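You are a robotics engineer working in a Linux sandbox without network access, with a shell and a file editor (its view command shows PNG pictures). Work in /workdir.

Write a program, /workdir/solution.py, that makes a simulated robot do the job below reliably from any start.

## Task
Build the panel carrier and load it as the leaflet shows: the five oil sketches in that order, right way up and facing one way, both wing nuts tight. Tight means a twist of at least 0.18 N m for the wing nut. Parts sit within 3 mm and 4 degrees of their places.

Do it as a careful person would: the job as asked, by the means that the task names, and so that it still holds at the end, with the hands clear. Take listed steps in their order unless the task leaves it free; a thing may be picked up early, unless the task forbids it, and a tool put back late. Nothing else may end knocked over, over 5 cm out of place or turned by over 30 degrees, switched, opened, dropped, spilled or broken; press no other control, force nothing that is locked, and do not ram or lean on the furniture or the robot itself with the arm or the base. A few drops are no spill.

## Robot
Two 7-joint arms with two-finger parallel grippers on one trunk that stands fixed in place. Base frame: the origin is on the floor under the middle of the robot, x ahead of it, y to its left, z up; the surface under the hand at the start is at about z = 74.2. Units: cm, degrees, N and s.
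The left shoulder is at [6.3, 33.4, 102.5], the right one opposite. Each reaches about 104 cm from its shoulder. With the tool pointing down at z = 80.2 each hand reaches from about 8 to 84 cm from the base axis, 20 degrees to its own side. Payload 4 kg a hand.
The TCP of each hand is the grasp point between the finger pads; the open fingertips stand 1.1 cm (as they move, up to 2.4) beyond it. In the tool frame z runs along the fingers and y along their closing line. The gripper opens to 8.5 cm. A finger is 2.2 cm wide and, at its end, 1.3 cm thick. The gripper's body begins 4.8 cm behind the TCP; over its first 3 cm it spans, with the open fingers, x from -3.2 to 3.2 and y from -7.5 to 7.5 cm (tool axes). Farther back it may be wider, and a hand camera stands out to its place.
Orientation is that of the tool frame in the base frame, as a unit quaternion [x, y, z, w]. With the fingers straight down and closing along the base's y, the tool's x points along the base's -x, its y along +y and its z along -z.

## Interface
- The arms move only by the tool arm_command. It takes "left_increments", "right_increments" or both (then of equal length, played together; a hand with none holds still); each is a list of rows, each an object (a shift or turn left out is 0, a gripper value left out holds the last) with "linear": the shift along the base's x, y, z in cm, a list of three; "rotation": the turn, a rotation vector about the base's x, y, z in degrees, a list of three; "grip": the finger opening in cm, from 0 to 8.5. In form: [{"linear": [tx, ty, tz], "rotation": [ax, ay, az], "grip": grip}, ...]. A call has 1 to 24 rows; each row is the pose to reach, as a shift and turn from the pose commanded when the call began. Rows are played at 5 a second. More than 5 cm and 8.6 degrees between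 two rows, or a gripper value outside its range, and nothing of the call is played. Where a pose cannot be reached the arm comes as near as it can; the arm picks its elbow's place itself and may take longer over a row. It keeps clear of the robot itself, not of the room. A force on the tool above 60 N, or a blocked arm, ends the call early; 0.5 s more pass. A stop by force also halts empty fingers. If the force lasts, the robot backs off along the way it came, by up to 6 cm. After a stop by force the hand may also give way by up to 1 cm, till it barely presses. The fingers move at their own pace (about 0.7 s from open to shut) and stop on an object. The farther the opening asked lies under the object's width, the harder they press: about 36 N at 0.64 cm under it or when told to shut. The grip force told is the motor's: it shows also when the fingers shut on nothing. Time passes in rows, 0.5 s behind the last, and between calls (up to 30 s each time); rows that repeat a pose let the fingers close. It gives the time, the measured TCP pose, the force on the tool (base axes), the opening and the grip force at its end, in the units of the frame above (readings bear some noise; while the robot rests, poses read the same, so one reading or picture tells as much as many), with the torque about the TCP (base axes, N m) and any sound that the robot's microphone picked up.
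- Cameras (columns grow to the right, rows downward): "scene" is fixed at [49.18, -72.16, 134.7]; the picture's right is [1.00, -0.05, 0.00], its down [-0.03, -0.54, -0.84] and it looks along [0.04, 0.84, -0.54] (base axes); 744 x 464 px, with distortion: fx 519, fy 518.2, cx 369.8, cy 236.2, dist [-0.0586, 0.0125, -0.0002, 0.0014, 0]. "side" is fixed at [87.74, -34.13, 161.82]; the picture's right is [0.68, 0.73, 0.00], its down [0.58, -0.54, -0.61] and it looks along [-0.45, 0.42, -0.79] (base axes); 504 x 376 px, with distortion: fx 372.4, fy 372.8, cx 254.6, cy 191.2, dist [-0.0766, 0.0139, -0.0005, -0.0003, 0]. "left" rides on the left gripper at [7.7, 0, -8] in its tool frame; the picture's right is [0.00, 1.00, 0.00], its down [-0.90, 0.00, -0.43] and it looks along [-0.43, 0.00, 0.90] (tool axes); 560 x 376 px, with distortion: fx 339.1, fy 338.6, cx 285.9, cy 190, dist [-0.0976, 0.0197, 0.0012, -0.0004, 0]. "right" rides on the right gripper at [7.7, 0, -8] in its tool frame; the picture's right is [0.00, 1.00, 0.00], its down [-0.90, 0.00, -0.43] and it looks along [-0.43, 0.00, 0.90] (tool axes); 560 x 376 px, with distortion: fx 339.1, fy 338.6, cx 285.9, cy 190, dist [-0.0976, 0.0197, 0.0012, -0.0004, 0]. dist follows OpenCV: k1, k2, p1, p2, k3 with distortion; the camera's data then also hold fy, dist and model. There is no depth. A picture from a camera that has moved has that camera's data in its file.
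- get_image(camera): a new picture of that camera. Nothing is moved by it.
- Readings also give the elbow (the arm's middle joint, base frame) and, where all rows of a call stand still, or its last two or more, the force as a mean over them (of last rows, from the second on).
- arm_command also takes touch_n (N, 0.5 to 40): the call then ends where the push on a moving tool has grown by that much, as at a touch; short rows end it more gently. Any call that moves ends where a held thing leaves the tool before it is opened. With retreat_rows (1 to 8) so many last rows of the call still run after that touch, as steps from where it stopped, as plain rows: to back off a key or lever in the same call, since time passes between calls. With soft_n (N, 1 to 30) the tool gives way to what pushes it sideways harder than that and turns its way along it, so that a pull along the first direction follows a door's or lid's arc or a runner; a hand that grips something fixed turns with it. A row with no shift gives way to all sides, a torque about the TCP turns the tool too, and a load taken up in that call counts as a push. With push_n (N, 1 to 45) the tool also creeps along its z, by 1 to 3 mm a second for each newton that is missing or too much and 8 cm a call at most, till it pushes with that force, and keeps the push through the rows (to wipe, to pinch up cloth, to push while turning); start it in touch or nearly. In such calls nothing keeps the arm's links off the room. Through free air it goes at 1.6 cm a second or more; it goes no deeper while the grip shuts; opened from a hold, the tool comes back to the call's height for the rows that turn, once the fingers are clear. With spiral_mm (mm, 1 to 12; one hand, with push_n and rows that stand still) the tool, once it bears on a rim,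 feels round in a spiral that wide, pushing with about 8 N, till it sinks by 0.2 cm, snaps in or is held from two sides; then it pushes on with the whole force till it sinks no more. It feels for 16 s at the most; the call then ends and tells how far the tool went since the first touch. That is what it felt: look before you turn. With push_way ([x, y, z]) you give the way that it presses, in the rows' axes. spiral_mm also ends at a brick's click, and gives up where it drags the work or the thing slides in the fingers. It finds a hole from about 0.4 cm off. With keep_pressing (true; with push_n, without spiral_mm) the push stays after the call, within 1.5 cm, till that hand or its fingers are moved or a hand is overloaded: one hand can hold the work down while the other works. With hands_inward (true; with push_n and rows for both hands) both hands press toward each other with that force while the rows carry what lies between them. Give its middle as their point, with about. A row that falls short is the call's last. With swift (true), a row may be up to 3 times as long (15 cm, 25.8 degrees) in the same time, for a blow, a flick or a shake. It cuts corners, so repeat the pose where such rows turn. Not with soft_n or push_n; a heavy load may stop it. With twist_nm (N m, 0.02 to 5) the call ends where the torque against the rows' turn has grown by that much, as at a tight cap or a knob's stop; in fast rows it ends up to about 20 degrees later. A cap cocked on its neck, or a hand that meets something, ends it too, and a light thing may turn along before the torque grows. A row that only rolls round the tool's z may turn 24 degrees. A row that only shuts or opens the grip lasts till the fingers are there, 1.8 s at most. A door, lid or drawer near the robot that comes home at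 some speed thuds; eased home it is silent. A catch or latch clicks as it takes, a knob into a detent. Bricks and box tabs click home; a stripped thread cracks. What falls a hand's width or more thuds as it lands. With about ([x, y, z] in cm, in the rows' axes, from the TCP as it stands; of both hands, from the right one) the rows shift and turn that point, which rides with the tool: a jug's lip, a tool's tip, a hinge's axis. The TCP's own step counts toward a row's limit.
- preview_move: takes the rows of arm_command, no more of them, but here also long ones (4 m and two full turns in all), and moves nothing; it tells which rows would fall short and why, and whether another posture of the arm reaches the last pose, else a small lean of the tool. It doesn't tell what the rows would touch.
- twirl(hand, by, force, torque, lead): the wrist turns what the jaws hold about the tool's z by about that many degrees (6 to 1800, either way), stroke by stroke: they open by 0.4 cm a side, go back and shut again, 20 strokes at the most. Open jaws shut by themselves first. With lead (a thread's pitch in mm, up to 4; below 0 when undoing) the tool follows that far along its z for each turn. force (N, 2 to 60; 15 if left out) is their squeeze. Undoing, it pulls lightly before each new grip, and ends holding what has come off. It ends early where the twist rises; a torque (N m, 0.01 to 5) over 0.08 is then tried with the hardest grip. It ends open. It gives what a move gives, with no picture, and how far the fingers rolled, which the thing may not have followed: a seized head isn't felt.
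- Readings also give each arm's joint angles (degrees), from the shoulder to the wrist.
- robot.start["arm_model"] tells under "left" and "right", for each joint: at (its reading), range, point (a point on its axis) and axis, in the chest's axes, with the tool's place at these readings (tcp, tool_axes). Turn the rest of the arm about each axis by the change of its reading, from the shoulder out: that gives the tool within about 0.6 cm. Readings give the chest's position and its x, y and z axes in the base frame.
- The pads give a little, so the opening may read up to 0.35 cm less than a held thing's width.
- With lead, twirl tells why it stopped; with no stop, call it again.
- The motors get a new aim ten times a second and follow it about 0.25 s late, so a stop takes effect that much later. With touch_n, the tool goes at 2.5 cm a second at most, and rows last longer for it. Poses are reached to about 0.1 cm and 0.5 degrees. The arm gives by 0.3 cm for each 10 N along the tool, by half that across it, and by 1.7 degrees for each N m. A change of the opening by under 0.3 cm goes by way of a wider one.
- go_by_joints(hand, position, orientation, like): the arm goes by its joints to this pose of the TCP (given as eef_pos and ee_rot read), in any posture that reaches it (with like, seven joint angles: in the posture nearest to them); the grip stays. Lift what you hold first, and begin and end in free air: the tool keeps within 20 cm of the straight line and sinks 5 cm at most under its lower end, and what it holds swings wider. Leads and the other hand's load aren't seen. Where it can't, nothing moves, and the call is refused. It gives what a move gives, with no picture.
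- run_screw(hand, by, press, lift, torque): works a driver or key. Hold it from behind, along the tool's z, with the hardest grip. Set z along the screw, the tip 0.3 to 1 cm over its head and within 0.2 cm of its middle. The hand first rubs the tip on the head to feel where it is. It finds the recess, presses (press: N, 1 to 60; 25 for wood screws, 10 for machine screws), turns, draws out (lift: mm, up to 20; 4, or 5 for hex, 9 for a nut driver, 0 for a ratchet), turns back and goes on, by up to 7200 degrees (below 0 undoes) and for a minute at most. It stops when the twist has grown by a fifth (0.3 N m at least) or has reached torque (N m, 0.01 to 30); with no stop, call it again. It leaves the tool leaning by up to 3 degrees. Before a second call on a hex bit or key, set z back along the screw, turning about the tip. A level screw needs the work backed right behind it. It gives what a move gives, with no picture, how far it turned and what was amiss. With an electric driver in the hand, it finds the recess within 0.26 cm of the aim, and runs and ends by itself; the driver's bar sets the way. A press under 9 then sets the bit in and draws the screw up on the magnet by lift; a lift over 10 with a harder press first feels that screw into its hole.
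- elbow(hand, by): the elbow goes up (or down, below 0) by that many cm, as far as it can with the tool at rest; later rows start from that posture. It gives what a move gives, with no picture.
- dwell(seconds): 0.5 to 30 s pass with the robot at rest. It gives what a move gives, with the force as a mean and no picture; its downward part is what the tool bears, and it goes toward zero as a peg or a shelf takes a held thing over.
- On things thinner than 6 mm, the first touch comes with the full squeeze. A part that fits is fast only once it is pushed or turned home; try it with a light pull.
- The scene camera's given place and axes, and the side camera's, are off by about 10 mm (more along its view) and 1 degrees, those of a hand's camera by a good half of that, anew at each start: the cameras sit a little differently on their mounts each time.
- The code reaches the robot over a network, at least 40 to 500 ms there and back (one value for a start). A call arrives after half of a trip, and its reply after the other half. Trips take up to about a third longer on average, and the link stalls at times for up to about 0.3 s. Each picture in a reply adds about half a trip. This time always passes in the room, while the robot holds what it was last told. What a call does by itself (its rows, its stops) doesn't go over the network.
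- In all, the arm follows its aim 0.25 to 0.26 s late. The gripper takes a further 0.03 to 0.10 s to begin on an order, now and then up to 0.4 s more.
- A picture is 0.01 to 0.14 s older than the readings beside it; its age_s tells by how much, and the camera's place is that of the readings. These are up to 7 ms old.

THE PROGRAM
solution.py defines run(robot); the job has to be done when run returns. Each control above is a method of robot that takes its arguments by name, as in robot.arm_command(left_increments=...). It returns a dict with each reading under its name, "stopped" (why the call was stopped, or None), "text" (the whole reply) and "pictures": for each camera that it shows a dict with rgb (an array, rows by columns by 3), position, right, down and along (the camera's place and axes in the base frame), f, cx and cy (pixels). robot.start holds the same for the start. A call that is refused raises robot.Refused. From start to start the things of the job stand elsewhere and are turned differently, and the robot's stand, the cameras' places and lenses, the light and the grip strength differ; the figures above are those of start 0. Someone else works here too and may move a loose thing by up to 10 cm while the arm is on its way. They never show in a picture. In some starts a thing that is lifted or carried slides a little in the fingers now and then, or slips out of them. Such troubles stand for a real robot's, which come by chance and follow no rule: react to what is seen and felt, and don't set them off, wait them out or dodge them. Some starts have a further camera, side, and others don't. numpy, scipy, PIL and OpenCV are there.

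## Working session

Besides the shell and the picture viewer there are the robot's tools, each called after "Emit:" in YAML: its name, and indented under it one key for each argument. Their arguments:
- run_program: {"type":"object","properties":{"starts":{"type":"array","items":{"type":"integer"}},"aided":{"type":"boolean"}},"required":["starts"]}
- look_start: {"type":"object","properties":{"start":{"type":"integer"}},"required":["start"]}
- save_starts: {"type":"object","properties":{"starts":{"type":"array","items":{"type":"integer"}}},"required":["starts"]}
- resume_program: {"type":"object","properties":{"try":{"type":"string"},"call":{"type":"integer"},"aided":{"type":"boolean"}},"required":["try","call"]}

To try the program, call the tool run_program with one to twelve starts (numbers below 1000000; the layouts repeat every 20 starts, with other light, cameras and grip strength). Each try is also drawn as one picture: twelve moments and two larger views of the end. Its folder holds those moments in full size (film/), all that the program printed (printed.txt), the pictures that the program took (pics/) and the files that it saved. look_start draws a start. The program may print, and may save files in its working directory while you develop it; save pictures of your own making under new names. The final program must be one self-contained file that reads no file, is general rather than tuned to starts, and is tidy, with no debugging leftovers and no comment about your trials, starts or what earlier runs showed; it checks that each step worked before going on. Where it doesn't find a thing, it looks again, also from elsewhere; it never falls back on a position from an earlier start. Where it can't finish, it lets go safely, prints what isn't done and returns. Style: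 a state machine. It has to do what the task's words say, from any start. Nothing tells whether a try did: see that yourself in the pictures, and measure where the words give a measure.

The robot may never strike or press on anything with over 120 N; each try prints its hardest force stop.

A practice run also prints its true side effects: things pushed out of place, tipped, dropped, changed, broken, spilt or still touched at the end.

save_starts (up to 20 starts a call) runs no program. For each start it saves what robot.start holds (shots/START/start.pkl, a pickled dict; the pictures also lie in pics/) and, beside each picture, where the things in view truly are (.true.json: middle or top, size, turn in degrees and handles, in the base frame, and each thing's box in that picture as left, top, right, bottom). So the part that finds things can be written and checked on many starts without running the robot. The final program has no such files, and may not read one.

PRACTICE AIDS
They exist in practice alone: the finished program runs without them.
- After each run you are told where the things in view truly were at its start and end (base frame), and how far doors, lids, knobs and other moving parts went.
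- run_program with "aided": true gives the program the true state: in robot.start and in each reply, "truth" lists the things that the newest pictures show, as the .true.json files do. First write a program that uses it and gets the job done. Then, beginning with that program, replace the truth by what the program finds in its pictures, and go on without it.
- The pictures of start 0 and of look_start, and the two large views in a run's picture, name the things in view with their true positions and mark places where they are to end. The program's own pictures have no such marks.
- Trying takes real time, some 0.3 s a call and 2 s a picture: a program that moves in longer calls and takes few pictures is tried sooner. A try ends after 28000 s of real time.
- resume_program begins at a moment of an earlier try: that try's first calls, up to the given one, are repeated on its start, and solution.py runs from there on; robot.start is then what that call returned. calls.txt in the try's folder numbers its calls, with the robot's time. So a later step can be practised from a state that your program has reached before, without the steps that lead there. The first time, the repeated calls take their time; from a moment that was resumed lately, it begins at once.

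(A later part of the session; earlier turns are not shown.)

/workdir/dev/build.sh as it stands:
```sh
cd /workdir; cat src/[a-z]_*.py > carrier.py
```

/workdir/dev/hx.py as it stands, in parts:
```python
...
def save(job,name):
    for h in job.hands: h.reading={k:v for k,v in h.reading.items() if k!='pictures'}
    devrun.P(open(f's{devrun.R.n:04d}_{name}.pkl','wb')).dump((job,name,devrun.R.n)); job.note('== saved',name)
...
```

View /workdir/runs/065_start115/film.png

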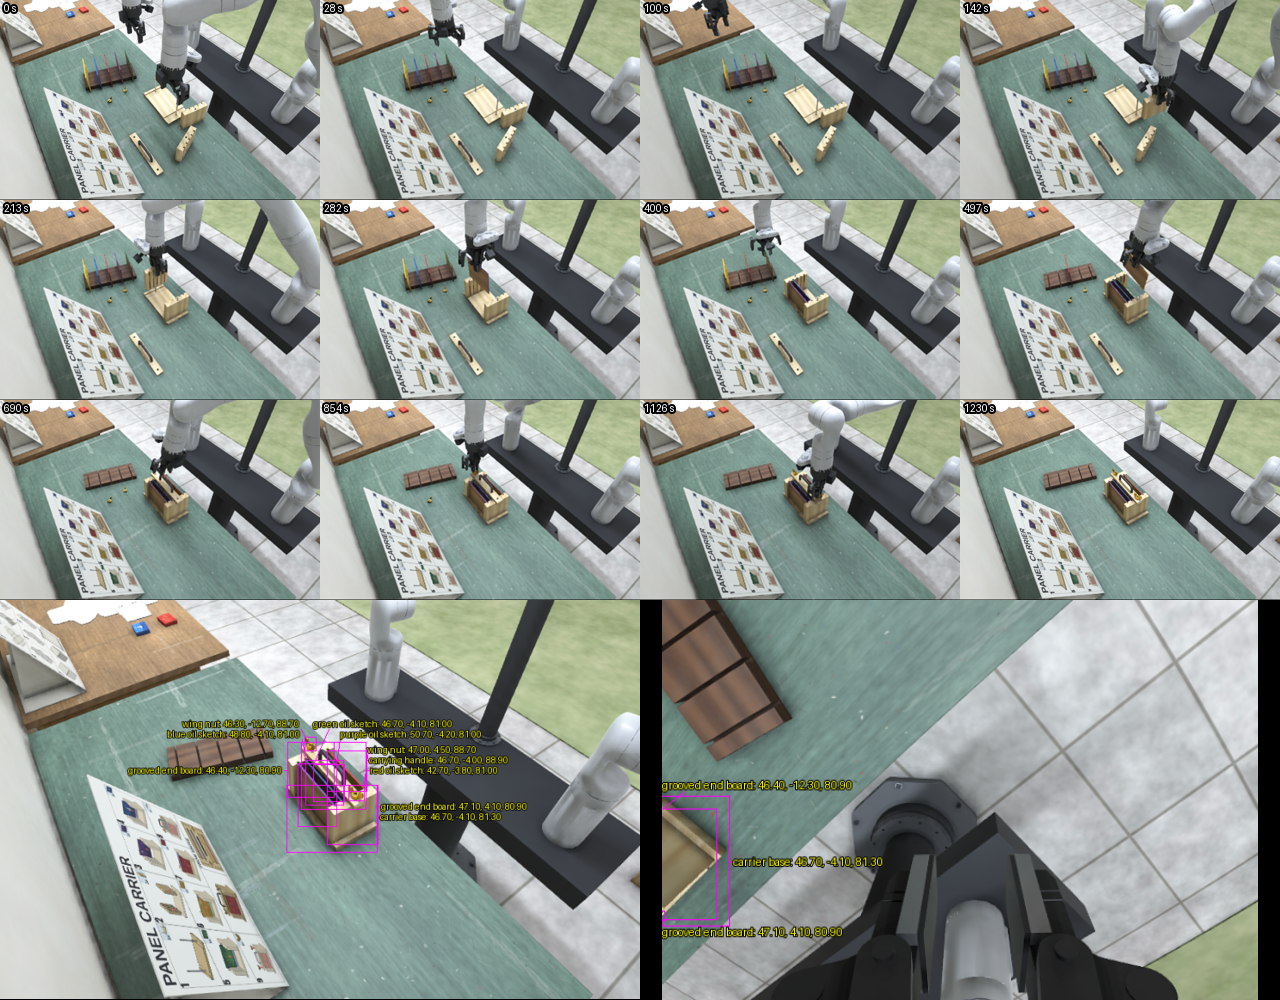

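Emit:
run_program:
  starts: [129,111,113,117,122,124]

```text
start 129: the program ran to its end; ended at 1193 s after 535 calls; force stops 0; side effects: none; picture: runs/066_start129/film.png
truly, at the start (base frame, cm): carrier base middle [44.8, -2.8, 81.3], turned -85.0 degrees; grooved end board middle [52.7, 23.2, 79.6], turned 83.0 degrees; grooved end board middle [41.1, 32.4, 79.6], turned -101.0 degrees; purple oil sketch middle [46.9, -29.3, 79.8], turned -91.0 degrees; blue oil sketch middle [58.1, -29.5, 79.8], turned -91.0 degrees; green oil sketch middle [41.3, -29.2, 79.8], turned -91.0 degrees; yellow oil sketch middle [63.7, -29.6, 79.8], turned -91.0 degrees; red oil sketch middle [52.5, -29.4, 79.8], turned -91.0 degrees; carrying handle middle [67.0, 17.3, 76.7], turned 92.0 degrees; wing nut middle [57.8, 5.0, 75.3], turned -108.0 degrees; wing nut middle [60.3, -2.1, 75.3], turned 50.0 degrees; slotted drying stand middle [52.5, -29.4, 75.4], turned -91.0 degrees
truly, at the end (base frame, cm): carrier base middle [44.7, -2.8, 81.3], turned -85.0 degrees; grooved end board middle [44.1, 5.4, 80.9], turned 95.0 degrees; grooved end board middle [45.5, -10.9, 80.9], turned -85.0 degrees; purple oil sketch middle [48.8, -2.5, 81.0], turned -85.0 degrees; blue oil sketch middle [46.8, -2.6, 81.0], turned -85.0 degrees; green oil sketch middle [44.9, -2.8, 81.0], turned -85.0 degrees; yellow oil sketch middle [42.8, -3.0, 81.0], turned -85.0 degrees; red oil sketch middle [40.9, -3.0, 81.0], turned -85.0 degrees; carrying handle middle [44.7, -2.8, 88.9], turned 95.0 degrees; wing nut middle [44.0, 5.8, 88.7], turned 34.0 degrees; wing nut middle [45.5, -11.3, 88.7], turned 86.0 degrees
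start_nut: the nut missed the rod
The carrier is built and loaded, both nuts tight.

start 111: the program ran to its end; ended at 1265 s after 559 calls; force stops 0; side effects: none; picture: runs/066_start111/film.png
truly, at the start (base frame, cm): carrier base middle [51.4, -9.1, 81.3], turned -66.0 degrees; grooved end board middle [54.8, 16.9, 79.6], turned 80.0 degrees; grooved end board middle [47.1, 23.3, 79.6], turned -92.0 degrees; purple oil sketch middle [50.6, -30.6, 79.8], turned -90.0 degrees; blue oil sketch middle [61.8, -30.5, 79.8], turned -90.0 degrees; green oil sketch middle [45.0, -30.6, 79.8], turned -90.0 degrees; yellow oil sketch middle [67.4, -30.5, 79.8], turned -90.0 degrees; red oil sketch middle [56.2, -30.6, 79.8], turned -90.0 degrees; carrying handle middle [50.0, 30.6, 76.7], turned 11.0 degrees; wing nut middle [71.2, 3.3, 75.3], turned -7.0 degrees; wing nut middle [65.4, -5.5, 75.3], turned -63.0 degrees; slotted drying stand middle [56.2, -30.6, 75.4], turned -90.0 degrees; leaflet middle [91.2, -7.8, 87.5], turned -84.0 degrees
truly, at the end (base frame, cm): carrier base middle [51.6, -8.8, 81.3], turned -66.0 degrees; grooved end board middle [48.4, -1.3, 80.9], turned 113.0 degrees; grooved end board middle [54.9, -16.3, 80.9], turned -66.0 degrees; purple oil sketch middle [55.3, -7.2, 81.0], turned -67.0 degrees; blue oil sketch middle [53.5, -8.0, 81.0], turned -67.0 degrees; green oil sketch middle [51.6, -8.7, 81.0], turned -67.0 degrees; yellow oil sketch middle [49.8, -9.5, 81.0], turned -67.0 degrees; red oil sketch middle [48.0, -10.3, 81.0], turned -67.0 degrees; carrying handle middle [51.7, -8.8, 88.9], turned -66.0 degrees; wing nut middle [55.0, -16.7, 88.7], turned -101.0 degrees; wing nut middle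 [48.2, -0.9, 88.7], turned 99.0 degrees
The carrier is built and loaded, both nuts tight.

start 113: the program ran to its end; ended at 1256 s after 531 calls; force stops 0; side effects: none; picture: runs/066_start113/film.png
truly, at the start (base frame, cm): carrier base middle [36.2, 5.3, 81.3], turned -167.0 degrees; grooved end board middle [39.7, 18.9, 79.6], turned 92.0 degrees; grooved end board middle [33.9, 42.9, 79.6], turned -67.0 degrees; purple oil sketch middle [38.6, -17.2, 79.8], turned -110.0 degrees; blue oil sketch middle [49.1, -21.1, 79.8], turned -110.0 degrees; green oil sketch middle [33.4, -15.3, 79.8], turned -110.0 degrees; yellow oil sketch middle [54.4, -23.1, 79.8], turned -110.0 degrees; red oil sketch middle [43.9, -19.2, 79.8], turned -110.0 degrees; carrying handle middle [47.4, 37.9, 76.7], turned 98.0 degrees; wing nut middle [51.8, 0.9, 75.3], turned 26.0 degrees; wing nut middle [58.2, 0.6, 75.3], turned 143.0 degrees; slotted drying stand middle [43.9, -19.2, 75.4], turned -110.0 degrees; leaflet middle [74.7, 8.0, 87.5], turned -85.0 degrees
truly, at the end (base frame, cm): carrier base middle [36.1, 5.3, 81.3], turned -167.0 degrees; grooved end board middle [44.1, 7.2, 80.9], turned 14.0 degrees; grooved end board middle [28.1, 3.4, 80.9], turned -167.0 degrees; purple oil sketch middle [37.1, 1.4, 81.0], turned -167.0 degrees; blue oil sketch middle [36.6, 3.4, 81.0], turned -167.0 degrees; green oil sketch middle [36.1, 5.3, 81.0], turned -167.0 degrees; yellow oil sketch middle [35.6, 7.2, 81.0], turned -167.0 degrees; red oil sketch middle [35.2, 9.1, 81.0], turned -167.0 degrees; carrying handle middle [36.1, 5.3, 88.9], turned 14.0 degrees; wing nut middle [27.7, 3.3, 88.7], turned 9.0 degrees; wing nut middle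 [44.4, 7.3, 88.7], turned -152.0 degrees
pick: the handle is not where it was
The carrier is built and loaded, both nuts tight.

start 117: the program ran to its end; ended at 1452 s after 623 calls; force stops 0; side effects: none; picture: runs/066_start117/film.png
truly, at the start (base frame, cm): carrier base middle [53.4, -3.6, 81.3], turned -64.0 degrees; grooved end board middle [50.1, 18.3, 79.6], turned 102.0 degrees; grooved end board middle [51.0, 27.4, 79.6], turned -100.0 degrees; purple oil sketch middle [60.5, -33.2, 79.8], turned -73.0 degrees; blue oil sketch middle [71.2, -29.9, 79.8], turned -73.0 degrees; green oil sketch middle [55.1, -34.9, 79.8], turned -73.0 degrees; yellow oil sketch middle [76.5, -28.3, 79.8], turned -73.0 degrees; red oil sketch middle [65.8, -31.6, 79.8], turned -73.0 degrees; carrying handle middle [67.1, 25.6, 76.7], turned 108.0 degrees; wing nut middle [69.6, 10.1, 75.3], turned -41.0 degrees; wing nut middle [72.9, -8.2, 75.3], turned 103.0 degrees; slotted drying stand middle [65.8, -31.6, 75.4], turned -73.0 degrees
truly, at the end (base frame, cm): carrier base middle [53.5, -3.8, 81.3], turned -66.0 degrees; grooved end board middle [50.0, 3.7, 80.9], turned 115.0 degrees; grooved end board middle [56.8, -11.2, 80.9], turned -65.0 degrees; purple oil sketch middle [49.8, -5.4, 81.0], turned 114.0 degrees; green oil sketch middle [53.4, -3.8, 81.0], turned 114.0 degrees; yellow oil sketch middle [55.2, -2.9, 81.0], turned 114.0 degrees; red oil sketch middle [57.1, -2.0, 81.0], turned 114.0 degrees; carrying handle middle [53.4, -3.9, 88.9], turned 114.0 degrees; wing nut middle [49.9, 4.1, 88.7], turned 29.0 degrees; wing nut middle [57.0, -11.6, 88.7], turned 92.0 degrees
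insert: an end of the handle did not go in
insert: an end of the handle did not go in
insert: an end of the handle did not go in
set_down: the handle left the fingers
The carrier is built and loaded, both nuts tight.

start 122: the program ran to its end; ended at 1181 s after 511 calls; force stops 0; side effects: none; picture: runs/066_start122/film.png
truly, at the start (base frame, cm): carrier base middle [39.4, -10.4, 81.3], turned -3.0 degrees; grooved end board middle [30.7, 4.6, 79.6], turned 117.0 degrees; grooved end board middle [31.0, 15.9, 79.6], turned -86.0 degrees; purple oil sketch middle [37.7, -32.6, 79.8], turned -74.0 degrees; blue oil sketch middle [48.5, -29.4, 79.8], turned -74.0 degrees; green oil sketch middle [32.4, -34.1, 79.8], turned -74.0 degrees; yellow oil sketch middle [53.9, -27.8, 79.8], turned -74.0 degrees; red oil sketch middle [43.1, -31.0, 79.8], turned -74.0 degrees; carrying handle middle [48.4, 27.2, 76.7], turned 52.0 degrees; wing nut middle [54.4, 12.1, 75.3], turned -4.0 degrees; wing nut middle [58.6, 2.1, 75.3], turned -65.0 degrees; slotted drying stand middle [43.1, -31.0, 75.4], turned -74.0 degrees; leaflet middle [73.6, 6.0, 87.5], turned -88.0 degrees
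truly, at the end (base frame, cm): carrier base middle [39.4, -10.4, 81.3], turned -4.0 degrees; grooved end board middle [31.2, -9.7, 80.9], turned 176.0 degrees; grooved end board middle [47.6, -10.8, 80.9], turned -4.0 degrees; purple oil sketch middle [39.6, -6.3, 81.0], turned -4.0 degrees; blue oil sketch middle [39.6, -8.3, 81.0], turned -4.0 degrees; green oil sketch middle [39.4, -10.3, 81.0], turned -4.0 degrees; yellow oil sketch middle [39.2, -12.3, 81.0], turned -4.0 degrees; red oil sketch middle [39.1, -14.3, 81.0], turned -4.0 degrees; carrying handle middle [39.4, -10.3, 88.9], turned -4.0 degrees; wing nut middle [30.8, -9.8, 88.7], turned 5.0 degrees; wing nut middle [48.0, -10.9, 88.7], turned -87.0 degrees; slotted drying stand middle [43.3, -30.9, 75.4], turned -74.0 degrees
The carrier is built and loaded, both nuts tight.

start 124: the program ran to its end; ended at 1106 s after 526 calls; force stops 0; side effects: none; picture: runs/066_start124/film.png
truly, at the start (base frame, cm): carrier base middle [45.1, 3.9, 81.3], turned 180.0 degrees; grooved end board middle [46.4, 22.8, 79.6], turned 63.0 degrees; grooved end board middle [49.6, 38.5, 79.6], turned -69.0 degrees; purple oil sketch middle [46.0, -26.0, 79.8], turned -94.0 degrees; blue oil sketch middle [57.2, -26.7, 79.8], turned -94.0 degrees; green oil sketch middle [40.4, -25.6, 79.8], turned -94.0 degrees; yellow oil sketch middle [62.8, -27.1, 79.8], turned -94.0 degrees; red oil sketch middle [51.6, -26.4, 79.8], turned -94.0 degrees; carrying handle middle [64.0, 31.9, 76.7], turned -91.0 degrees; wing nut middle [58.2, 16.5, 75.3], turned -58.0 degrees; wing nut middle [61.2, -9.7, 75.3], turned -42.0 degrees; slotted drying stand middle [51.6, -26.4, 75.4], turned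 -94.0 degrees
truly, at the end (base frame, cm): carrier base middle [45.0, 3.7, 81.3], turned 178.0 degrees; grooved end board middle [53.1, 3.4, 80.9], turned -2.0 degrees; grooved end board middle [36.8, 3.9, 80.9], turned 178.0 degrees; purple oil sketch middle [44.8, -0.3, 81.0], turned 178.0 degrees; blue oil sketch middle [44.9, 1.6, 81.0], turned 178.0 degrees; green oil sketch middle [45.0, 3.7, 81.0], turned 178.0 degrees; yellow oil sketch middle [45.0, 5.7, 81.0], turned 178.0 degrees; red oil sketch middle [45.1, 7.7, 81.0], turned 178.0 degrees; carrying handle middle [45.0, 3.7, 88.9], turned 178.0 degrees; wing nut middle [53.5, 3.4, 88.7], turned 35.0 degrees; wing nut middle [36.4, 4.0, 88.7], turned 111.0 degrees
pick: the handle is not where it was
The carrier is built and loaded, both nuts tight.
```

View /workdir/runs/066_start117/film.png

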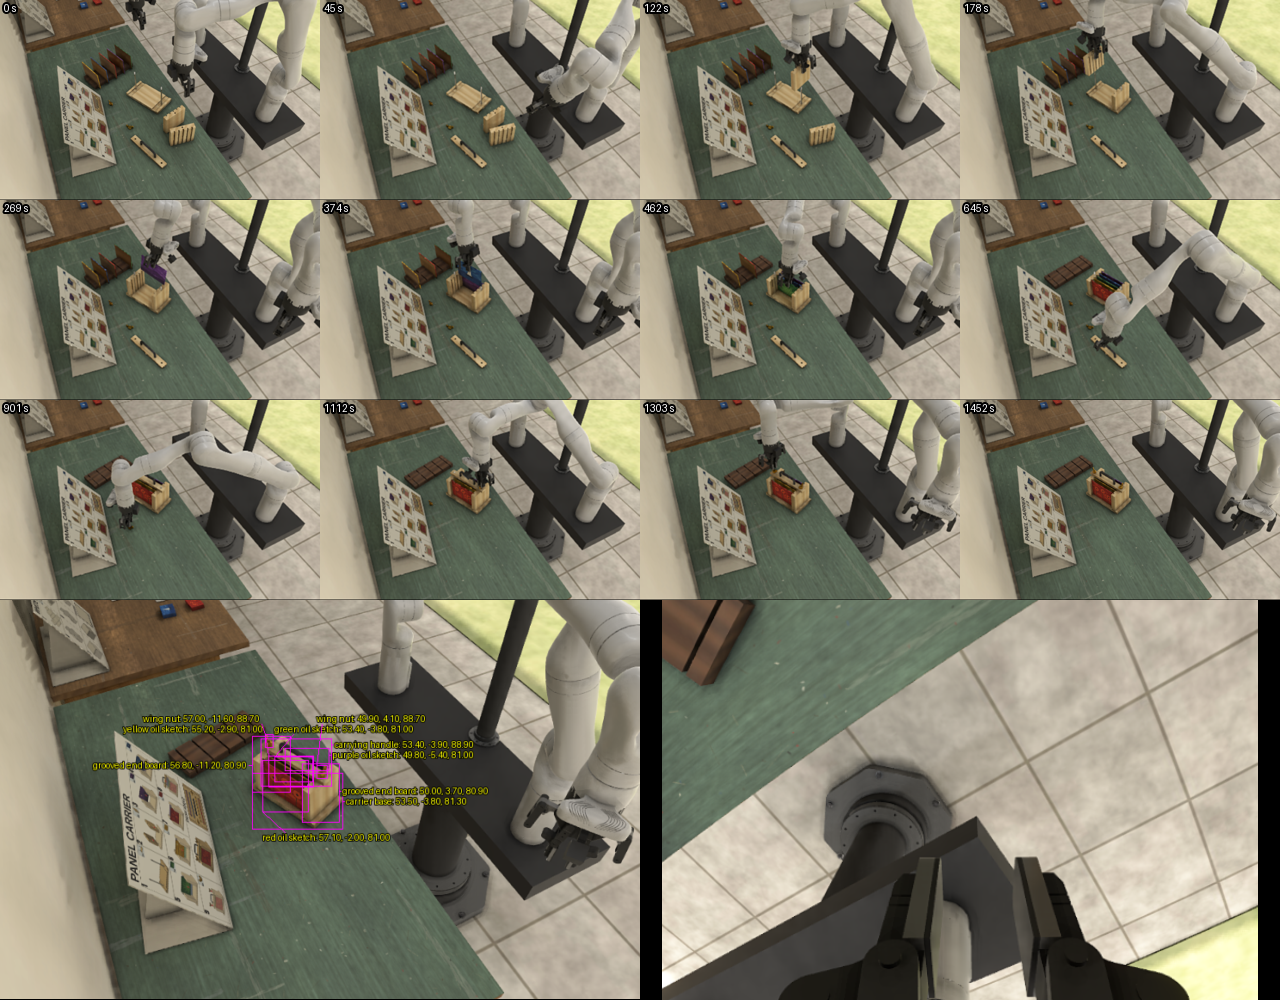

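```bash
cd /workdir; ls runs/066_start117; ls runs/066_start117/pics | grep -c png; ls runs/066_start117/pics | tail -5; ls runs/066_start117/film; grep -n get_image runs/066_start117/calls.txt | awk '{print $1,$2,$3,$4,$5}' | tail -48 | cut -c1-60 | paste - - - 
```

```text
calls.txt
film
film.png
pics
printed.txt
solution.py
113
590_right.png
617_right.json
617_right.png
644_right.json
644_right.png
00_0s.png
01_45s.png
02_122s.png
03_178s.png
04_269s.png
05_374s.png
06_462s.png
07_645s.png
08_901s.png
09_1112s.png
10_1303s.png
11_1452s.png
241:241 578.4 s get_image 	250:250 598.7 s get_image 	258:258 622.3 s get_image 
263:263 637.3 s get_image 	267:267 645.0 s get_image 	271:271 651.0 s get_image 
275:275 660.2 s get_image 	277:277 664.4 s get_image 	286:286 683.2 s get_image 
293:293 701.3 s get_image 	295:295 705.6 s get_image 	304:304 726.3 s get_image 
310:310 738.6 s get_image 	312:312 743.0 s get_image 	321:321 762.5 s get_image 
331:331 783.0 s get_image 	333:333 786.9 s get_image 	335:335 791.1 s get_image 
337:337 795.0 s get_image 	341:341 814.6 s get_image 	345:345 822.5 s get_image 
349:349 828.6 s get_image 	353:353 838.0 s get_image 	355:355 842.5 s get_image 
365:365 863.3 s get_image 	372:372 882.6 s get_image 	375:375 891.0 s get_image 
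379:379 901.5 s get_image 	383:383 907.1 s get_image 	387:387 917.6 s get_image 
389:389 922.2 s get_image 	398:398 944.3 s get_image 	424:424 1000.2 s get_image 
450:450 1055.7 s get_image 	488:488 1139.8 s get_image 	492:492 1148.9 s get_image 
506:506 1188.0 s get_image 	508:508 1192.0 s get_image 	510:510 1196.1 s get_image 
512:512 1200.0 s get_image 	515:515 1217.3 s get_image 	519:519 1227.8 s get_image 
523:523 1233.3 s get_image 	527:527 1243.3 s get_image 	529:529 1247.8 s get_image 
538:538 1269.1 s get_image 	564:564 1321.6 s get_image 	590:590 1380.4 s get_image 
```

```bash
cd /workdir/runs/066_start117; sed -n '262,366p' calls.txt | cut -c1-170 | awk 'NR%1==0' | grep -v "^$" | head -110; ls pics | grep png | sed -n '68,100p' | tr '\n' ' '
```

```text
262 637.0 s arm_command
263 637.3 s get_image
264 638.6 s arm_command
265 639.6 s arm_command
266 644.7 s arm_command
267 645.0 s get_image
268 646.4 s arm_command
269 649.0 s arm_command
270 650.6 s arm_command
271 651.0 s get_image
272 655.2 s arm_command
273 656.7 s arm_command
274 659.9 s arm_command
275 660.2 s get_image
276 664.1 s arm_command
277 664.4 s get_image
278 667.7 s arm_command
279 671.5 s arm_command
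280 674.5 s arm_command
281 675.5 s arm_command
282 678.1 s arm_command
283 680.4 s arm_command
284 681.5 s arm_command
285 682.9 s arm_command
286 683.2 s get_image
287 685.0 s arm_command
288 690.7 s arm_command
289 696.3 s arm_command
290 698.0 s arm_command
291 699.1 s arm_command
292 701.0 s arm_command
293 701.3 s get_image
294 705.3 s arm_command
295 705.6 s get_image
296 709.3 s arm_command
297 713.2 s arm_command
298 715.9 s arm_command
299 717.0 s arm_command
300 719.4 s arm_command
301 723.5 s arm_command
302 724.5 s arm_command
303 726.0 s arm_command
304 726.3 s get_image
305 728.1 s arm_command
306 733.8 s arm_command
307 735.4 s arm_command
308 736.6 s arm_command
309 738.3 s arm_command
310 738.6 s get_image
311 742.7 s arm_command
312 743.0 s get_image
313 746.6 s arm_command
314 750.7 s arm_command
315 753.3 s arm_command
316 754.4 s arm_command
317 756.8 s arm_command
318 759.8 s arm_command
319 760.8 s arm_command
320 762.2 s arm_command
321 762.5 s get_image
322 764.4 s arm_command
323 770.0 s arm_command
324 771.4 s arm_command
325 772.7 s arm_command
326 775.5 s arm_command
327 776.7 s arm_command
328 778.6 s arm_command
329 779.8 s arm_command
330 782.7 s arm_command
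331 783.0 s get_image
332 786.6 s arm_command
333 786.9 s get_image
334 790.7 s arm_command
335 791.1 s get_image
336 794.7 s arm_command
337 795.0 s get_image
338 808.8 s arm_command
339 812.0 s arm_command
340 814.3 s arm_command
341 814.6 s get_image
342 815.9 s arm_command
343 816.9 s arm_command
344 822.2 s arm_command
345 822.5 s get_image
346 824.0 s arm_command
347 826.6 s arm_command
348 828.3 s arm_command
349 828.6 s get_image
350 832.8 s arm_command
351 834.2 s arm_command
352 837.7 s arm_command
353 838.0 s get_image
354 842.1 s arm_command
355 842.5 s get_image
356 845.7 s arm_command
357 849.4 s arm_command
358 851.5 s arm_command
359 852.5 s arm_command
360 855.1 s arm_command
361 859.1 s arm_command
362 860.4 s arm_command
363 861.5 s arm_command
364 862.9 s arm_command
365 863.3 s get_image
366 865.1 s arm_command
297_right.png 302_left.png 307_left.png 311_left.png 315_left.png 317_left.png 327_left.png 334_left.png 336_left.png 346_left.png 352_left.png 354_left.png 364_left.png 374_left.png 376_left.png 378_left.png 380_left.png 385_left.png 389_left.png 393_left.png 397_left.png 399_left.png 410_left.png 417_left.png 420_left.png 425_left.png 429_left.png 433_left.png 435_left.png 444_left.png 472_left.png 499_left.png 538_right.png 
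```

```bash
cd /workdir/runs/066_start117/pics; python - <<'E'
from PIL import Image, ImageDraw
names=['311_left','315_left','317_left','327_left','336_left','346_left','354_left','364_left','374_left','393_left','399_left','410_left']
W,H=420,282
im=Image.new('RGB',(W*3,H*4))
for k,n in enumerate(names):
    p=Image.open(n+'.png').convert('RGB').resize((W,H)); ImageDraw.Draw(p).text((4,4),n,fill='yellow'); im.paste(p,(W*(k%3),H*(k//3)))
im.save('/tmp/m117.png')
E
```

```text
(no output)
```

View /tmp/m117.png

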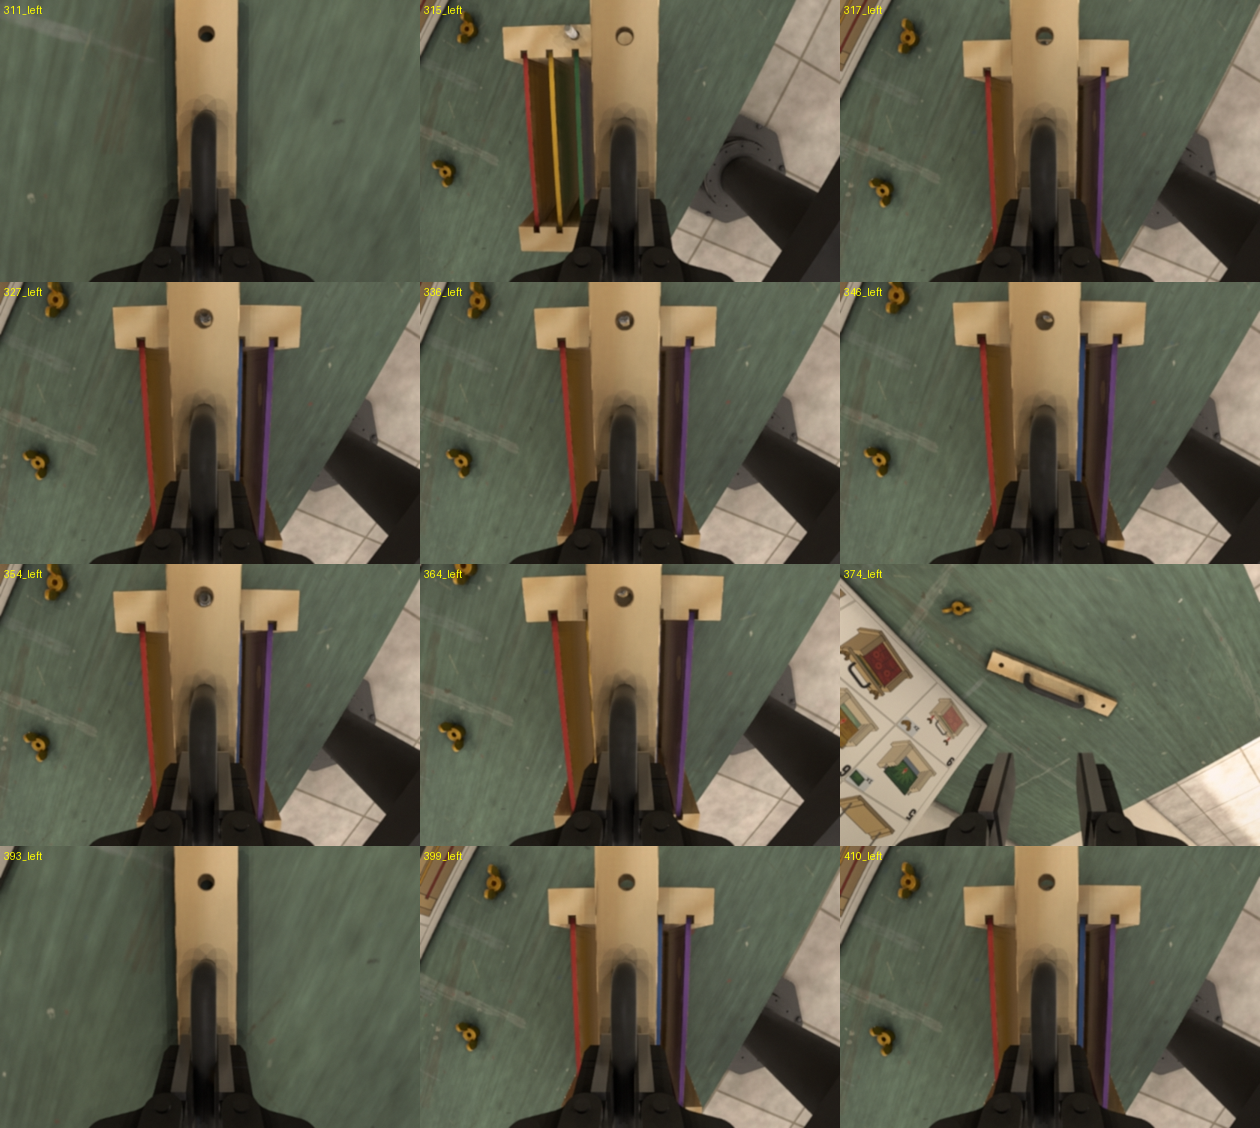

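```bash
cd /workdir; cp solution.py dev/final_v12.py; cmp solution.py runs/066_start117/solution.py && echo same; cat dev/usedev.sh; sh dev/usedev.sh; cat solution.py; sed -n 1,80p dev/devrun.py
```

```text
same
cd /workdir; sh dev/build.sh; printf "import sys\nsys.path.insert(0,'/workdir/dev')\nimport devrun\ndef run(robot):\n    devrun.main(robot)\n" > solution.py
import sys
sys.path.insert(0,'/workdir/dev')
import devrun
def run(robot):
    devrun.main(robot)
"""Development wrapper: logs, counts calls and pickles the job at each state."""
import json, sys, pickle, os, time, traceback
sys.path.insert(0,'/workdir')
import carrier as C
import numpy as np
_play=C.Hand.play
def play(self,poses,*a,**k):
    r=_play(self,poses,*a,**k)
    if r=='fell short' and 'push_n' not in k: note(None,'FELL SHORT',poses[-1],self.tool,self.stretch(poses[-1]),self.twist(poses[-1]),self.reading[self.name+'_joint angles'],self.reading['text'][-250:])
    return r
C.Hand.play=play
np.set_printoptions(precision=2,suppress=True,linewidth=220)
class Counting:
    def __init__(s,robot,n=0): s._r=robot; s.n=n; s.start=robot.start; s.Refused=robot.Refused; s.t=0; s.pics=0
    def __getattr__(s,k):
        f=getattr(s._r,k)
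        def g(**kw):
            r=f(**kw); s.n+=1; s.t=r.get('t',s.t); s.pics+=k=='get_image'
            if k=='get_image' and isinstance(r.get('truth'),list): open('truth.jsonl','a').write(json.dumps([s.n,s.pics,r['truth']])+'\n')
            return r
        return g
    def __reduce__(s): return (int,(0,))
def fmt(w):
    if isinstance(w,np.ndarray) and w.shape==(4,4): return '['+' '.join(f'{v:.2f}' for v in w[:3,3])+' | '+' '.join(f'{v:.1f}' for v in C.turn_of(w))+']'
    if isinstance(w,float): return f'{w:.2f}'
    if isinstance(w,tuple): return '('+' '.join(map(fmt,w))+')'
    return str(w)
SURVEYS=3; LOG=None; R=None; T0=time.time()
def note(self,*w):
    print(f'{R.n} p{R.pics}',*map(fmt,w),file=LOG,flush=True)
C.Job.note=note; C.Scene.note=lambda s,*w: note(s,*w) if LOG else None
def shape_names(): return {id(v):k for k,v in vars(C).items() if isinstance(v,C.Shape)}
class P(pickle.Pickler):
    def persistent_id(s,o): return shape_names().get(id(o)) if isinstance(o,C.Shape) else None
class U(pickle.Unpickler):
    def persistent_load(s,k): return getattr(C,k)
def load(f):
    r=U(open(f,'rb')).load(); sc=r[0].scene
    for t in sc.things+[sc.table]: t.__dict__.setdefault('astray',False); t.__dict__.setdefault('lost',False)
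    [h.eye.__dict__.setdefault('softness',1.0) for h in r[0].hands]; sc.__dict__.setdefault('failed_takes',[]); r[0].__dict__.setdefault('rescues',0)
    if getattr(sc,'outline',None) is None:
        x=min(sc.base.pose[0,3]-9,30); sc.outline=np.array([(x,-55,sc.table_z),(85,-55,sc.table_z),(85,55,sc.table_z),(x,55,sc.table_z)],float)
    return r
STATES='prop rescue drag hoist gauge put_back thread_board lift survey read_leaflet search choose pick carry insert seat release check set_down start_nut straddle stroke recover give_up finish inspect'.split()
def main(robot,resume=None,hook=None):
    global LOG,R
    LOG=open('log.txt','w'); R=Counting(robot); state='survey'
    if resume:
        job,state,R.n=min((load(f) for f in resume.split(',')),key=lambda e:sum(np.linalg.norm(h.tool[:3,3]-robot.start.get(h.name+'_eef_pos',h.tool[:3,3])) for h in e[0].hands)); job.robot=R
        for h in job.hands:
            h.robot=R
            if 'left_eef_pos' in robot.start:
                old=h.tool; h.reading=robot.start; note(job,'resume diff',C.inverse(old)@h.tool)
    else: job=C.Job(R)
    for name in [n for n in STATES if hasattr(C.Job,n)]:
        def wrap(f,name=name):
            def g(self):
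                for h in self.hands: h.reading={k:v for k,v in h.reading.items() if k!='pictures'}
                P(open(f's{R.n:04d}_{name}.pkl','wb')).dump((self,name,R.n))
                note(self,'==',name,f't={R.t:.0f} real={time.time()-T0:.0f}')
                return f(self)
            return g
        setattr(C.Job,name,wrap(getattr(C.Job,name)))
    _s=C.Job.survey
    def survey(self):
        if self.surveys>=SURVEYS: print('dev stop'); return None
        return _s(self)
    C.Job.survey=survey
    try:
        if hook: hook(job,state)
        else: job.run(state)
    except Exception:
        traceback.print_exc(file=LOG); LOG.flush()
    note(job,'== end',f't={R.t:.0f} real={time.time()-T0:.0f}')
```

Emit:
run_program:
  starts: [117,137,123,125,126,127]
  aided: true

```text
start 117: the program ran to its end; ended at 1713 s after 636 calls; force stops 0; side effects: none; picture: runs/067_start117/film.png
truly, at the start (base frame, cm): carrier base middle [53.4, -3.6, 81.3], turned -64.0 degrees; grooved end board middle [50.1, 18.3, 79.6], turned 102.0 degrees; grooved end board middle [51.0, 27.4, 79.6], turned -100.0 degrees; purple oil sketch middle [60.5, -33.2, 79.8], turned -73.0 degrees; blue oil sketch middle [71.2, -29.9, 79.8], turned -73.0 degrees; green oil sketch middle [55.1, -34.9, 79.8], turned -73.0 degrees; yellow oil sketch middle [76.5, -28.3, 79.8], turned -73.0 degrees; red oil sketch middle [65.8, -31.6, 79.8], turned -73.0 degrees; carrying handle middle [67.1, 25.6, 76.7], turned 108.0 degrees; wing nut middle [69.6, 10.1, 75.3], turned -41.0 degrees; wing nut middle [72.9, -8.2, 75.3], turned 103.0 degrees; slotted drying stand middle [65.8, -31.6, 75.4], turned -73.0 degrees
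truly, at the end (base frame, cm): carrier base middle [53.4, -3.7, 81.3], turned -65.0 degrees; grooved end board middle [49.9, 3.7, 81.0], turned 114.0 degrees; grooved end board middle [56.8, -11.2, 80.9], turned -65.0 degrees; purple oil sketch middle [49.8, -5.3, 81.0], turned 115.0 degrees; green oil sketch middle [53.4, -3.6, 81.0], turned 115.0 degrees; yellow oil sketch middle [55.3, -2.9, 81.0], turned 115.0 degrees; red oil sketch middle [57.0, -2.0, 81.0], turned 115.0 degrees; carrying handle middle [53.4, -3.8, 88.9], turned 115.0 degrees; wing nut middle [78.1, 10.4, 75.0], turned -35.0 degrees; wing nut middle [57.0, -11.5, 88.7], turned -91.0 degrees
carry: the nut left the fingers
pick: the fingers did not get hold of the nut
pick: the nut is not where it was
Not done: nut not fitted

start 137: the program ran to its end; ended at 1206 s after 569 calls; force stops 0; side effects: none; picture: runs/067_start137/film.png
truly, at the start (base frame, cm): carrier base middle [53.4, -3.6, 81.3], turned -64.0 degrees; grooved end board middle [50.1, 18.3, 79.6], turned 102.0 degrees; grooved end board middle [51.0, 27.4, 79.6], turned -100.0 degrees; purple oil sketch middle [60.5, -33.2, 79.8], turned -73.0 degrees; blue oil sketch middle [71.2, -29.9, 79.8], turned -73.0 degrees; green oil sketch middle [55.1, -34.9, 79.8], turned -73.0 degrees; yellow oil sketch middle [76.5, -28.3, 79.8], turned -73.0 degrees; red oil sketch middle [65.8, -31.6, 79.8], turned -73.0 degrees; carrying handle middle [67.1, 25.6, 76.7], turned 108.0 degrees; wing nut middle [69.6, 10.1, 75.3], turned -41.0 degrees; wing nut middle [72.9, -8.2, 75.3], turned 103.0 degrees; slotted drying stand middle [65.8, -31.6, 75.4], turned -73.0 degrees
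truly, at the end (base frame, cm): carrier base middle [53.6, -3.7, 81.3], turned -66.0 degrees; grooved end board middle [50.2, 3.7, 80.9], turned 114.0 degrees; grooved end board middle [56.9, -11.3, 80.9], turned -66.0 degrees; purple oil sketch middle [49.9, -5.5, 81.0], turned 114.0 degrees; blue oil sketch middle [51.8, -4.6, 81.0], turned 114.0 degrees; green oil sketch middle [53.6, -3.8, 81.0], turned 114.0 degrees; yellow oil sketch middle [55.4, -3.0, 81.0], turned 114.0 degrees; red oil sketch middle [57.2, -2.2, 81.0], turned 114.0 degrees; carrying handle middle [53.7, -3.7, 88.9], turned 114.0 degrees; wing nut middle [50.1, 4.1, 88.7], turned 29.0 degrees; wing nut middle [57.1, -11.6, 88.7], turned 81.0 degrees
insert: an end of the purple did not go in
The carrier is built and loaded, both nuts tight.

start 123: the program ran to its end; ended at 1127 s after 536 calls; force stops 0; side effects: none; picture: runs/067_start123/film.png
truly, at the start (base frame, cm): carrier base middle [41.2, -0.4, 81.3], turned 135.0 degrees; grooved end board middle [49.5, 19.0, 79.6], turned 82.0 degrees; grooved end board middle [35.7, 23.3, 79.6], turned -102.0 degrees; purple oil sketch middle [41.4, -38.2, 79.8], turned -60.0 degrees; blue oil sketch middle [51.1, -32.6, 79.8], turned -60.0 degrees; green oil sketch middle [36.5, -41.0, 79.8], turned -60.0 degrees; yellow oil sketch middle [55.9, -29.8, 79.8], turned -60.0 degrees; red oil sketch middle [46.2, -35.4, 79.8], turned -60.0 degrees; carrying handle middle [49.0, 33.9, 76.7], turned -5.0 degrees; wing nut middle [59.2, -6.9, 75.3], turned 158.0 degrees; wing nut middle [51.1, -14.9, 75.3], turned 176.0 degrees; slotted drying stand middle [46.2, -35.4, 75.4], turned -60.0 degrees; leaflet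 middle [80.3, 3.0, 87.5], turned -79.0 degrees
truly, at the end (base frame, cm): carrier base middle [41.3, -0.3, 81.3], turned 136.0 degrees; grooved end board middle [35.6, 5.5, 80.9], turned 136.0 degrees; grooved end board middle [47.3, -6.0, 80.9], turned -44.0 degrees; purple oil sketch middle [44.2, 2.6, 81.0], turned -44.0 degrees; blue oil sketch middle [42.8, 1.1, 81.0], turned -44.0 degrees; green oil sketch middle [41.3, -0.3, 81.0], turned -44.0 degrees; yellow oil sketch middle [40.1, -1.6, 81.0], turned -44.0 degrees; red oil sketch middle [38.6, -3.2, 81.0], turned -44.0 degrees; carrying handle middle [41.4, -0.3, 88.9], turned -44.0 degrees; wing nut middle [35.2, 5.7, 88.7], turned -58.0 degrees; wing nut middle [47.5, -6.3, 88.7], turned -81.0 degrees; slotted drying stand middle [46.2, -35.5, 75.4], turned -60.0 degrees
The carrier is built and loaded, both nuts tight.

start 125: the program ran to its end; ended at 1398 s after 632 calls; force stops 0; side effects: none; picture: runs/067_start125/film.png
truly, at the start (base frame, cm): carrier base middle [37.1, 2.1, 81.3], turned -61.0 degrees; grooved end board middle [31.3, 25.3, 79.6], turned 89.0 degrees; grooved end board middle [46.2, 23.9, 79.6], turned -97.0 degrees; purple oil sketch middle [47.6, -22.6, 79.8], turned -91.0 degrees; blue oil sketch middle [58.8, -22.9, 79.8], turned -91.0 degrees; green oil sketch middle [42.0, -22.5, 79.8], turned -91.0 degrees; yellow oil sketch middle [64.4, -23.0, 79.8], turned -91.0 degrees; red oil sketch middle [53.2, -22.8, 79.8], turned -91.0 degrees; carrying handle middle [61.1, 22.6, 76.7], turned -89.0 degrees; wing nut middle [56.1, 4.5, 75.3], turned 153.0 degrees; wing nut middle [56.2, -0.4, 75.3], turned 154.0 degrees; slotted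 drying stand middle [53.2, -22.8, 75.4], turned -91.0 degrees; leaflet middle [75.6, 14.0, 87.5], turned -91.0 degrees
truly, at the end (base frame, cm): carrier base middle [36.6, 2.3, 81.3], turned -66.0 degrees; grooved end board middle [33.3, 9.8, 80.9], turned 114.0 degrees; grooved end board middle [40.0, -5.2, 80.9], turned -66.0 degrees; purple oil sketch middle [40.3, 3.9, 81.0], turned -66.0 degrees; blue oil sketch middle [38.5, 3.1, 81.0], turned -66.0 degrees; green oil sketch middle [36.6, 2.3, 81.0], turned -66.0 degrees; yellow oil sketch middle [34.8, 1.5, 81.0], turned -66.0 degrees; red oil sketch middle [33.0, 0.7, 81.0], turned -66.0 degrees; carrying handle middle [36.5, 2.3, 88.9], turned -66.0 degrees; wing nut middle [33.1, 10.1, 88.7], turned -160.0 degrees; wing nut middle [40.1, -5.6, 88.7], turned -159.0 degrees
carry: the board left the fingers
start_nut: the nut missed the rod
The carrier is built and loaded, both nuts tight.

start 126: the program ran to its end; ended at 1152 s after 510 calls; force stops 0; side effects: none; picture: runs/067_start126/film.png
truly, at the start (base frame, cm): carrier base middle [32.6, -14.5, 81.3], turned -96.0 degrees; grooved end board middle [33.8, 11.4, 79.6], turned 92.0 degrees; grooved end board middle [38.2, 22.1, 79.6], turned -84.0 degrees; purple oil sketch middle [34.9, -39.6, 79.8], turned -70.0 degrees; blue oil sketch middle [45.5, -35.8, 79.8], turned -70.0 degrees; green oil sketch middle [29.6, -41.4, 79.8], turned -70.0 degrees; yellow oil sketch middle [50.7, -33.9, 79.8], turned -70.0 degrees; red oil sketch middle [40.2, -37.7, 79.8], turned -70.0 degrees; carrying handle middle [60.3, 4.1, 76.7], turned -96.0 degrees; wing nut middle [48.3, -10.3, 75.3], turned 124.0 degrees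; wing nut middle [53.2, -20.0, 75.3], turned -76.0 degrees; slotted drying stand middle [40.2, -37.7, 75.4], turned -70.0 degrees; leaflet middle [76.0, -7.2, 87.5], turned -92.0 degrees
truly, at the end (base frame, cm): carrier base middle [32.5, -14.4, 81.3], turned -97.0 degrees; grooved end board middle [33.4, -6.3, 80.9], turned 83.0 degrees; grooved end board middle [31.4, -22.5, 80.9], turned -97.0 degrees; purple oil sketch middle [28.5, -14.0, 81.0], turned 83.0 degrees; blue oil sketch middle [30.4, -14.2, 81.0], turned 83.0 degrees; green oil sketch middle [32.4, -14.4, 81.0], turned 83.0 degrees; yellow oil sketch middle [34.4, -14.6, 81.0], turned 83.0 degrees; red oil sketch middle [36.4, -15.0, 81.0], turned 83.0 degrees; carrying handle middle [32.4, -14.5, 88.9], turned -97.0 degrees; wing nut middle [31.5, -23.0, 88.7], turned 180.0 degrees; wing nut middle [33.6, -5.9, 88.7], turned -69.0 degrees; slotted drying stand middle [40.1, -37.7, 75.4], turned -70.0 degrees
The carrier is built and loaded, both nuts tight.

start 127: the program ran to its end; ended at 1261 s after 593 calls; force stops 0; side effects: none; picture: runs/067_start127/film.png
truly, at the start (base frame, cm): carrier base middle [43.2, -3.7, 81.3], turned 48.0 degrees; grooved end board middle [43.7, 17.5, 79.6], turned 52.0 degrees; grooved end board middle [35.7, 32.1, 79.6], turned -76.0 degrees; purple oil sketch middle [38.8, -31.9, 79.8], turned -77.0 degrees; blue oil sketch middle [49.7, -29.3, 79.8], turned -77.0 degrees; green oil sketch middle [33.3, -33.2, 79.8], turned -77.0 degrees; yellow oil sketch middle [55.1, -28.0, 79.8], turned -77.0 degrees; red oil sketch middle [44.2, -30.6, 79.8], turned -77.0 degrees; carrying handle middle [55.1, 27.8, 76.7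], turned -88.0 degrees; wing nut middle [61.2, 11.7, 75.3], turned 67.0 degrees; wing nut middle [63.6, 4.1, 75.3], turned -116.0 degrees; slotted drying stand middle [44.2, -30.6, 75.4], turned -77.0 degrees; leaflet middle [81.0, -2.7, 87.5], turned -80.0 degrees
truly, at the end (base frame, cm): carrier base middle [43.1, -3.5, 81.3], turned 46.0 degrees; grooved end board middle [48.8, 2.4, 80.9], turned 45.0 degrees; grooved end board middle [37.4, -9.3, 80.9], turned -134.0 degrees; purple oil sketch middle [40.3, -0.7, 81.0], turned 46.0 degrees; blue oil sketch middle [41.7, -2.1, 81.0], turned 46.0 degrees; green oil sketch middle [43.0, -3.5, 81.0], turned 46.0 degrees; yellow oil sketch middle [44.5, -4.8, 81.0], turned 46.0 degrees; red oil sketch middle [46.0, -6.2, 81.0], turned 46.0 degrees; carrying handle middle [43.1, -3.5, 88.9], turned -134.0 degrees; wing nut middle [37.1, -9.7, 88.7], turned 9.0 degrees; wing nut middle [49.1, 2.6, 88.7], turned 33.0 degrees; slotted drying stand middle [44.1, -30.6, 75.4], turned -77.0 degrees
carry: the yellow left the fingers
The carrier is built and loaded, both nuts tight.
```

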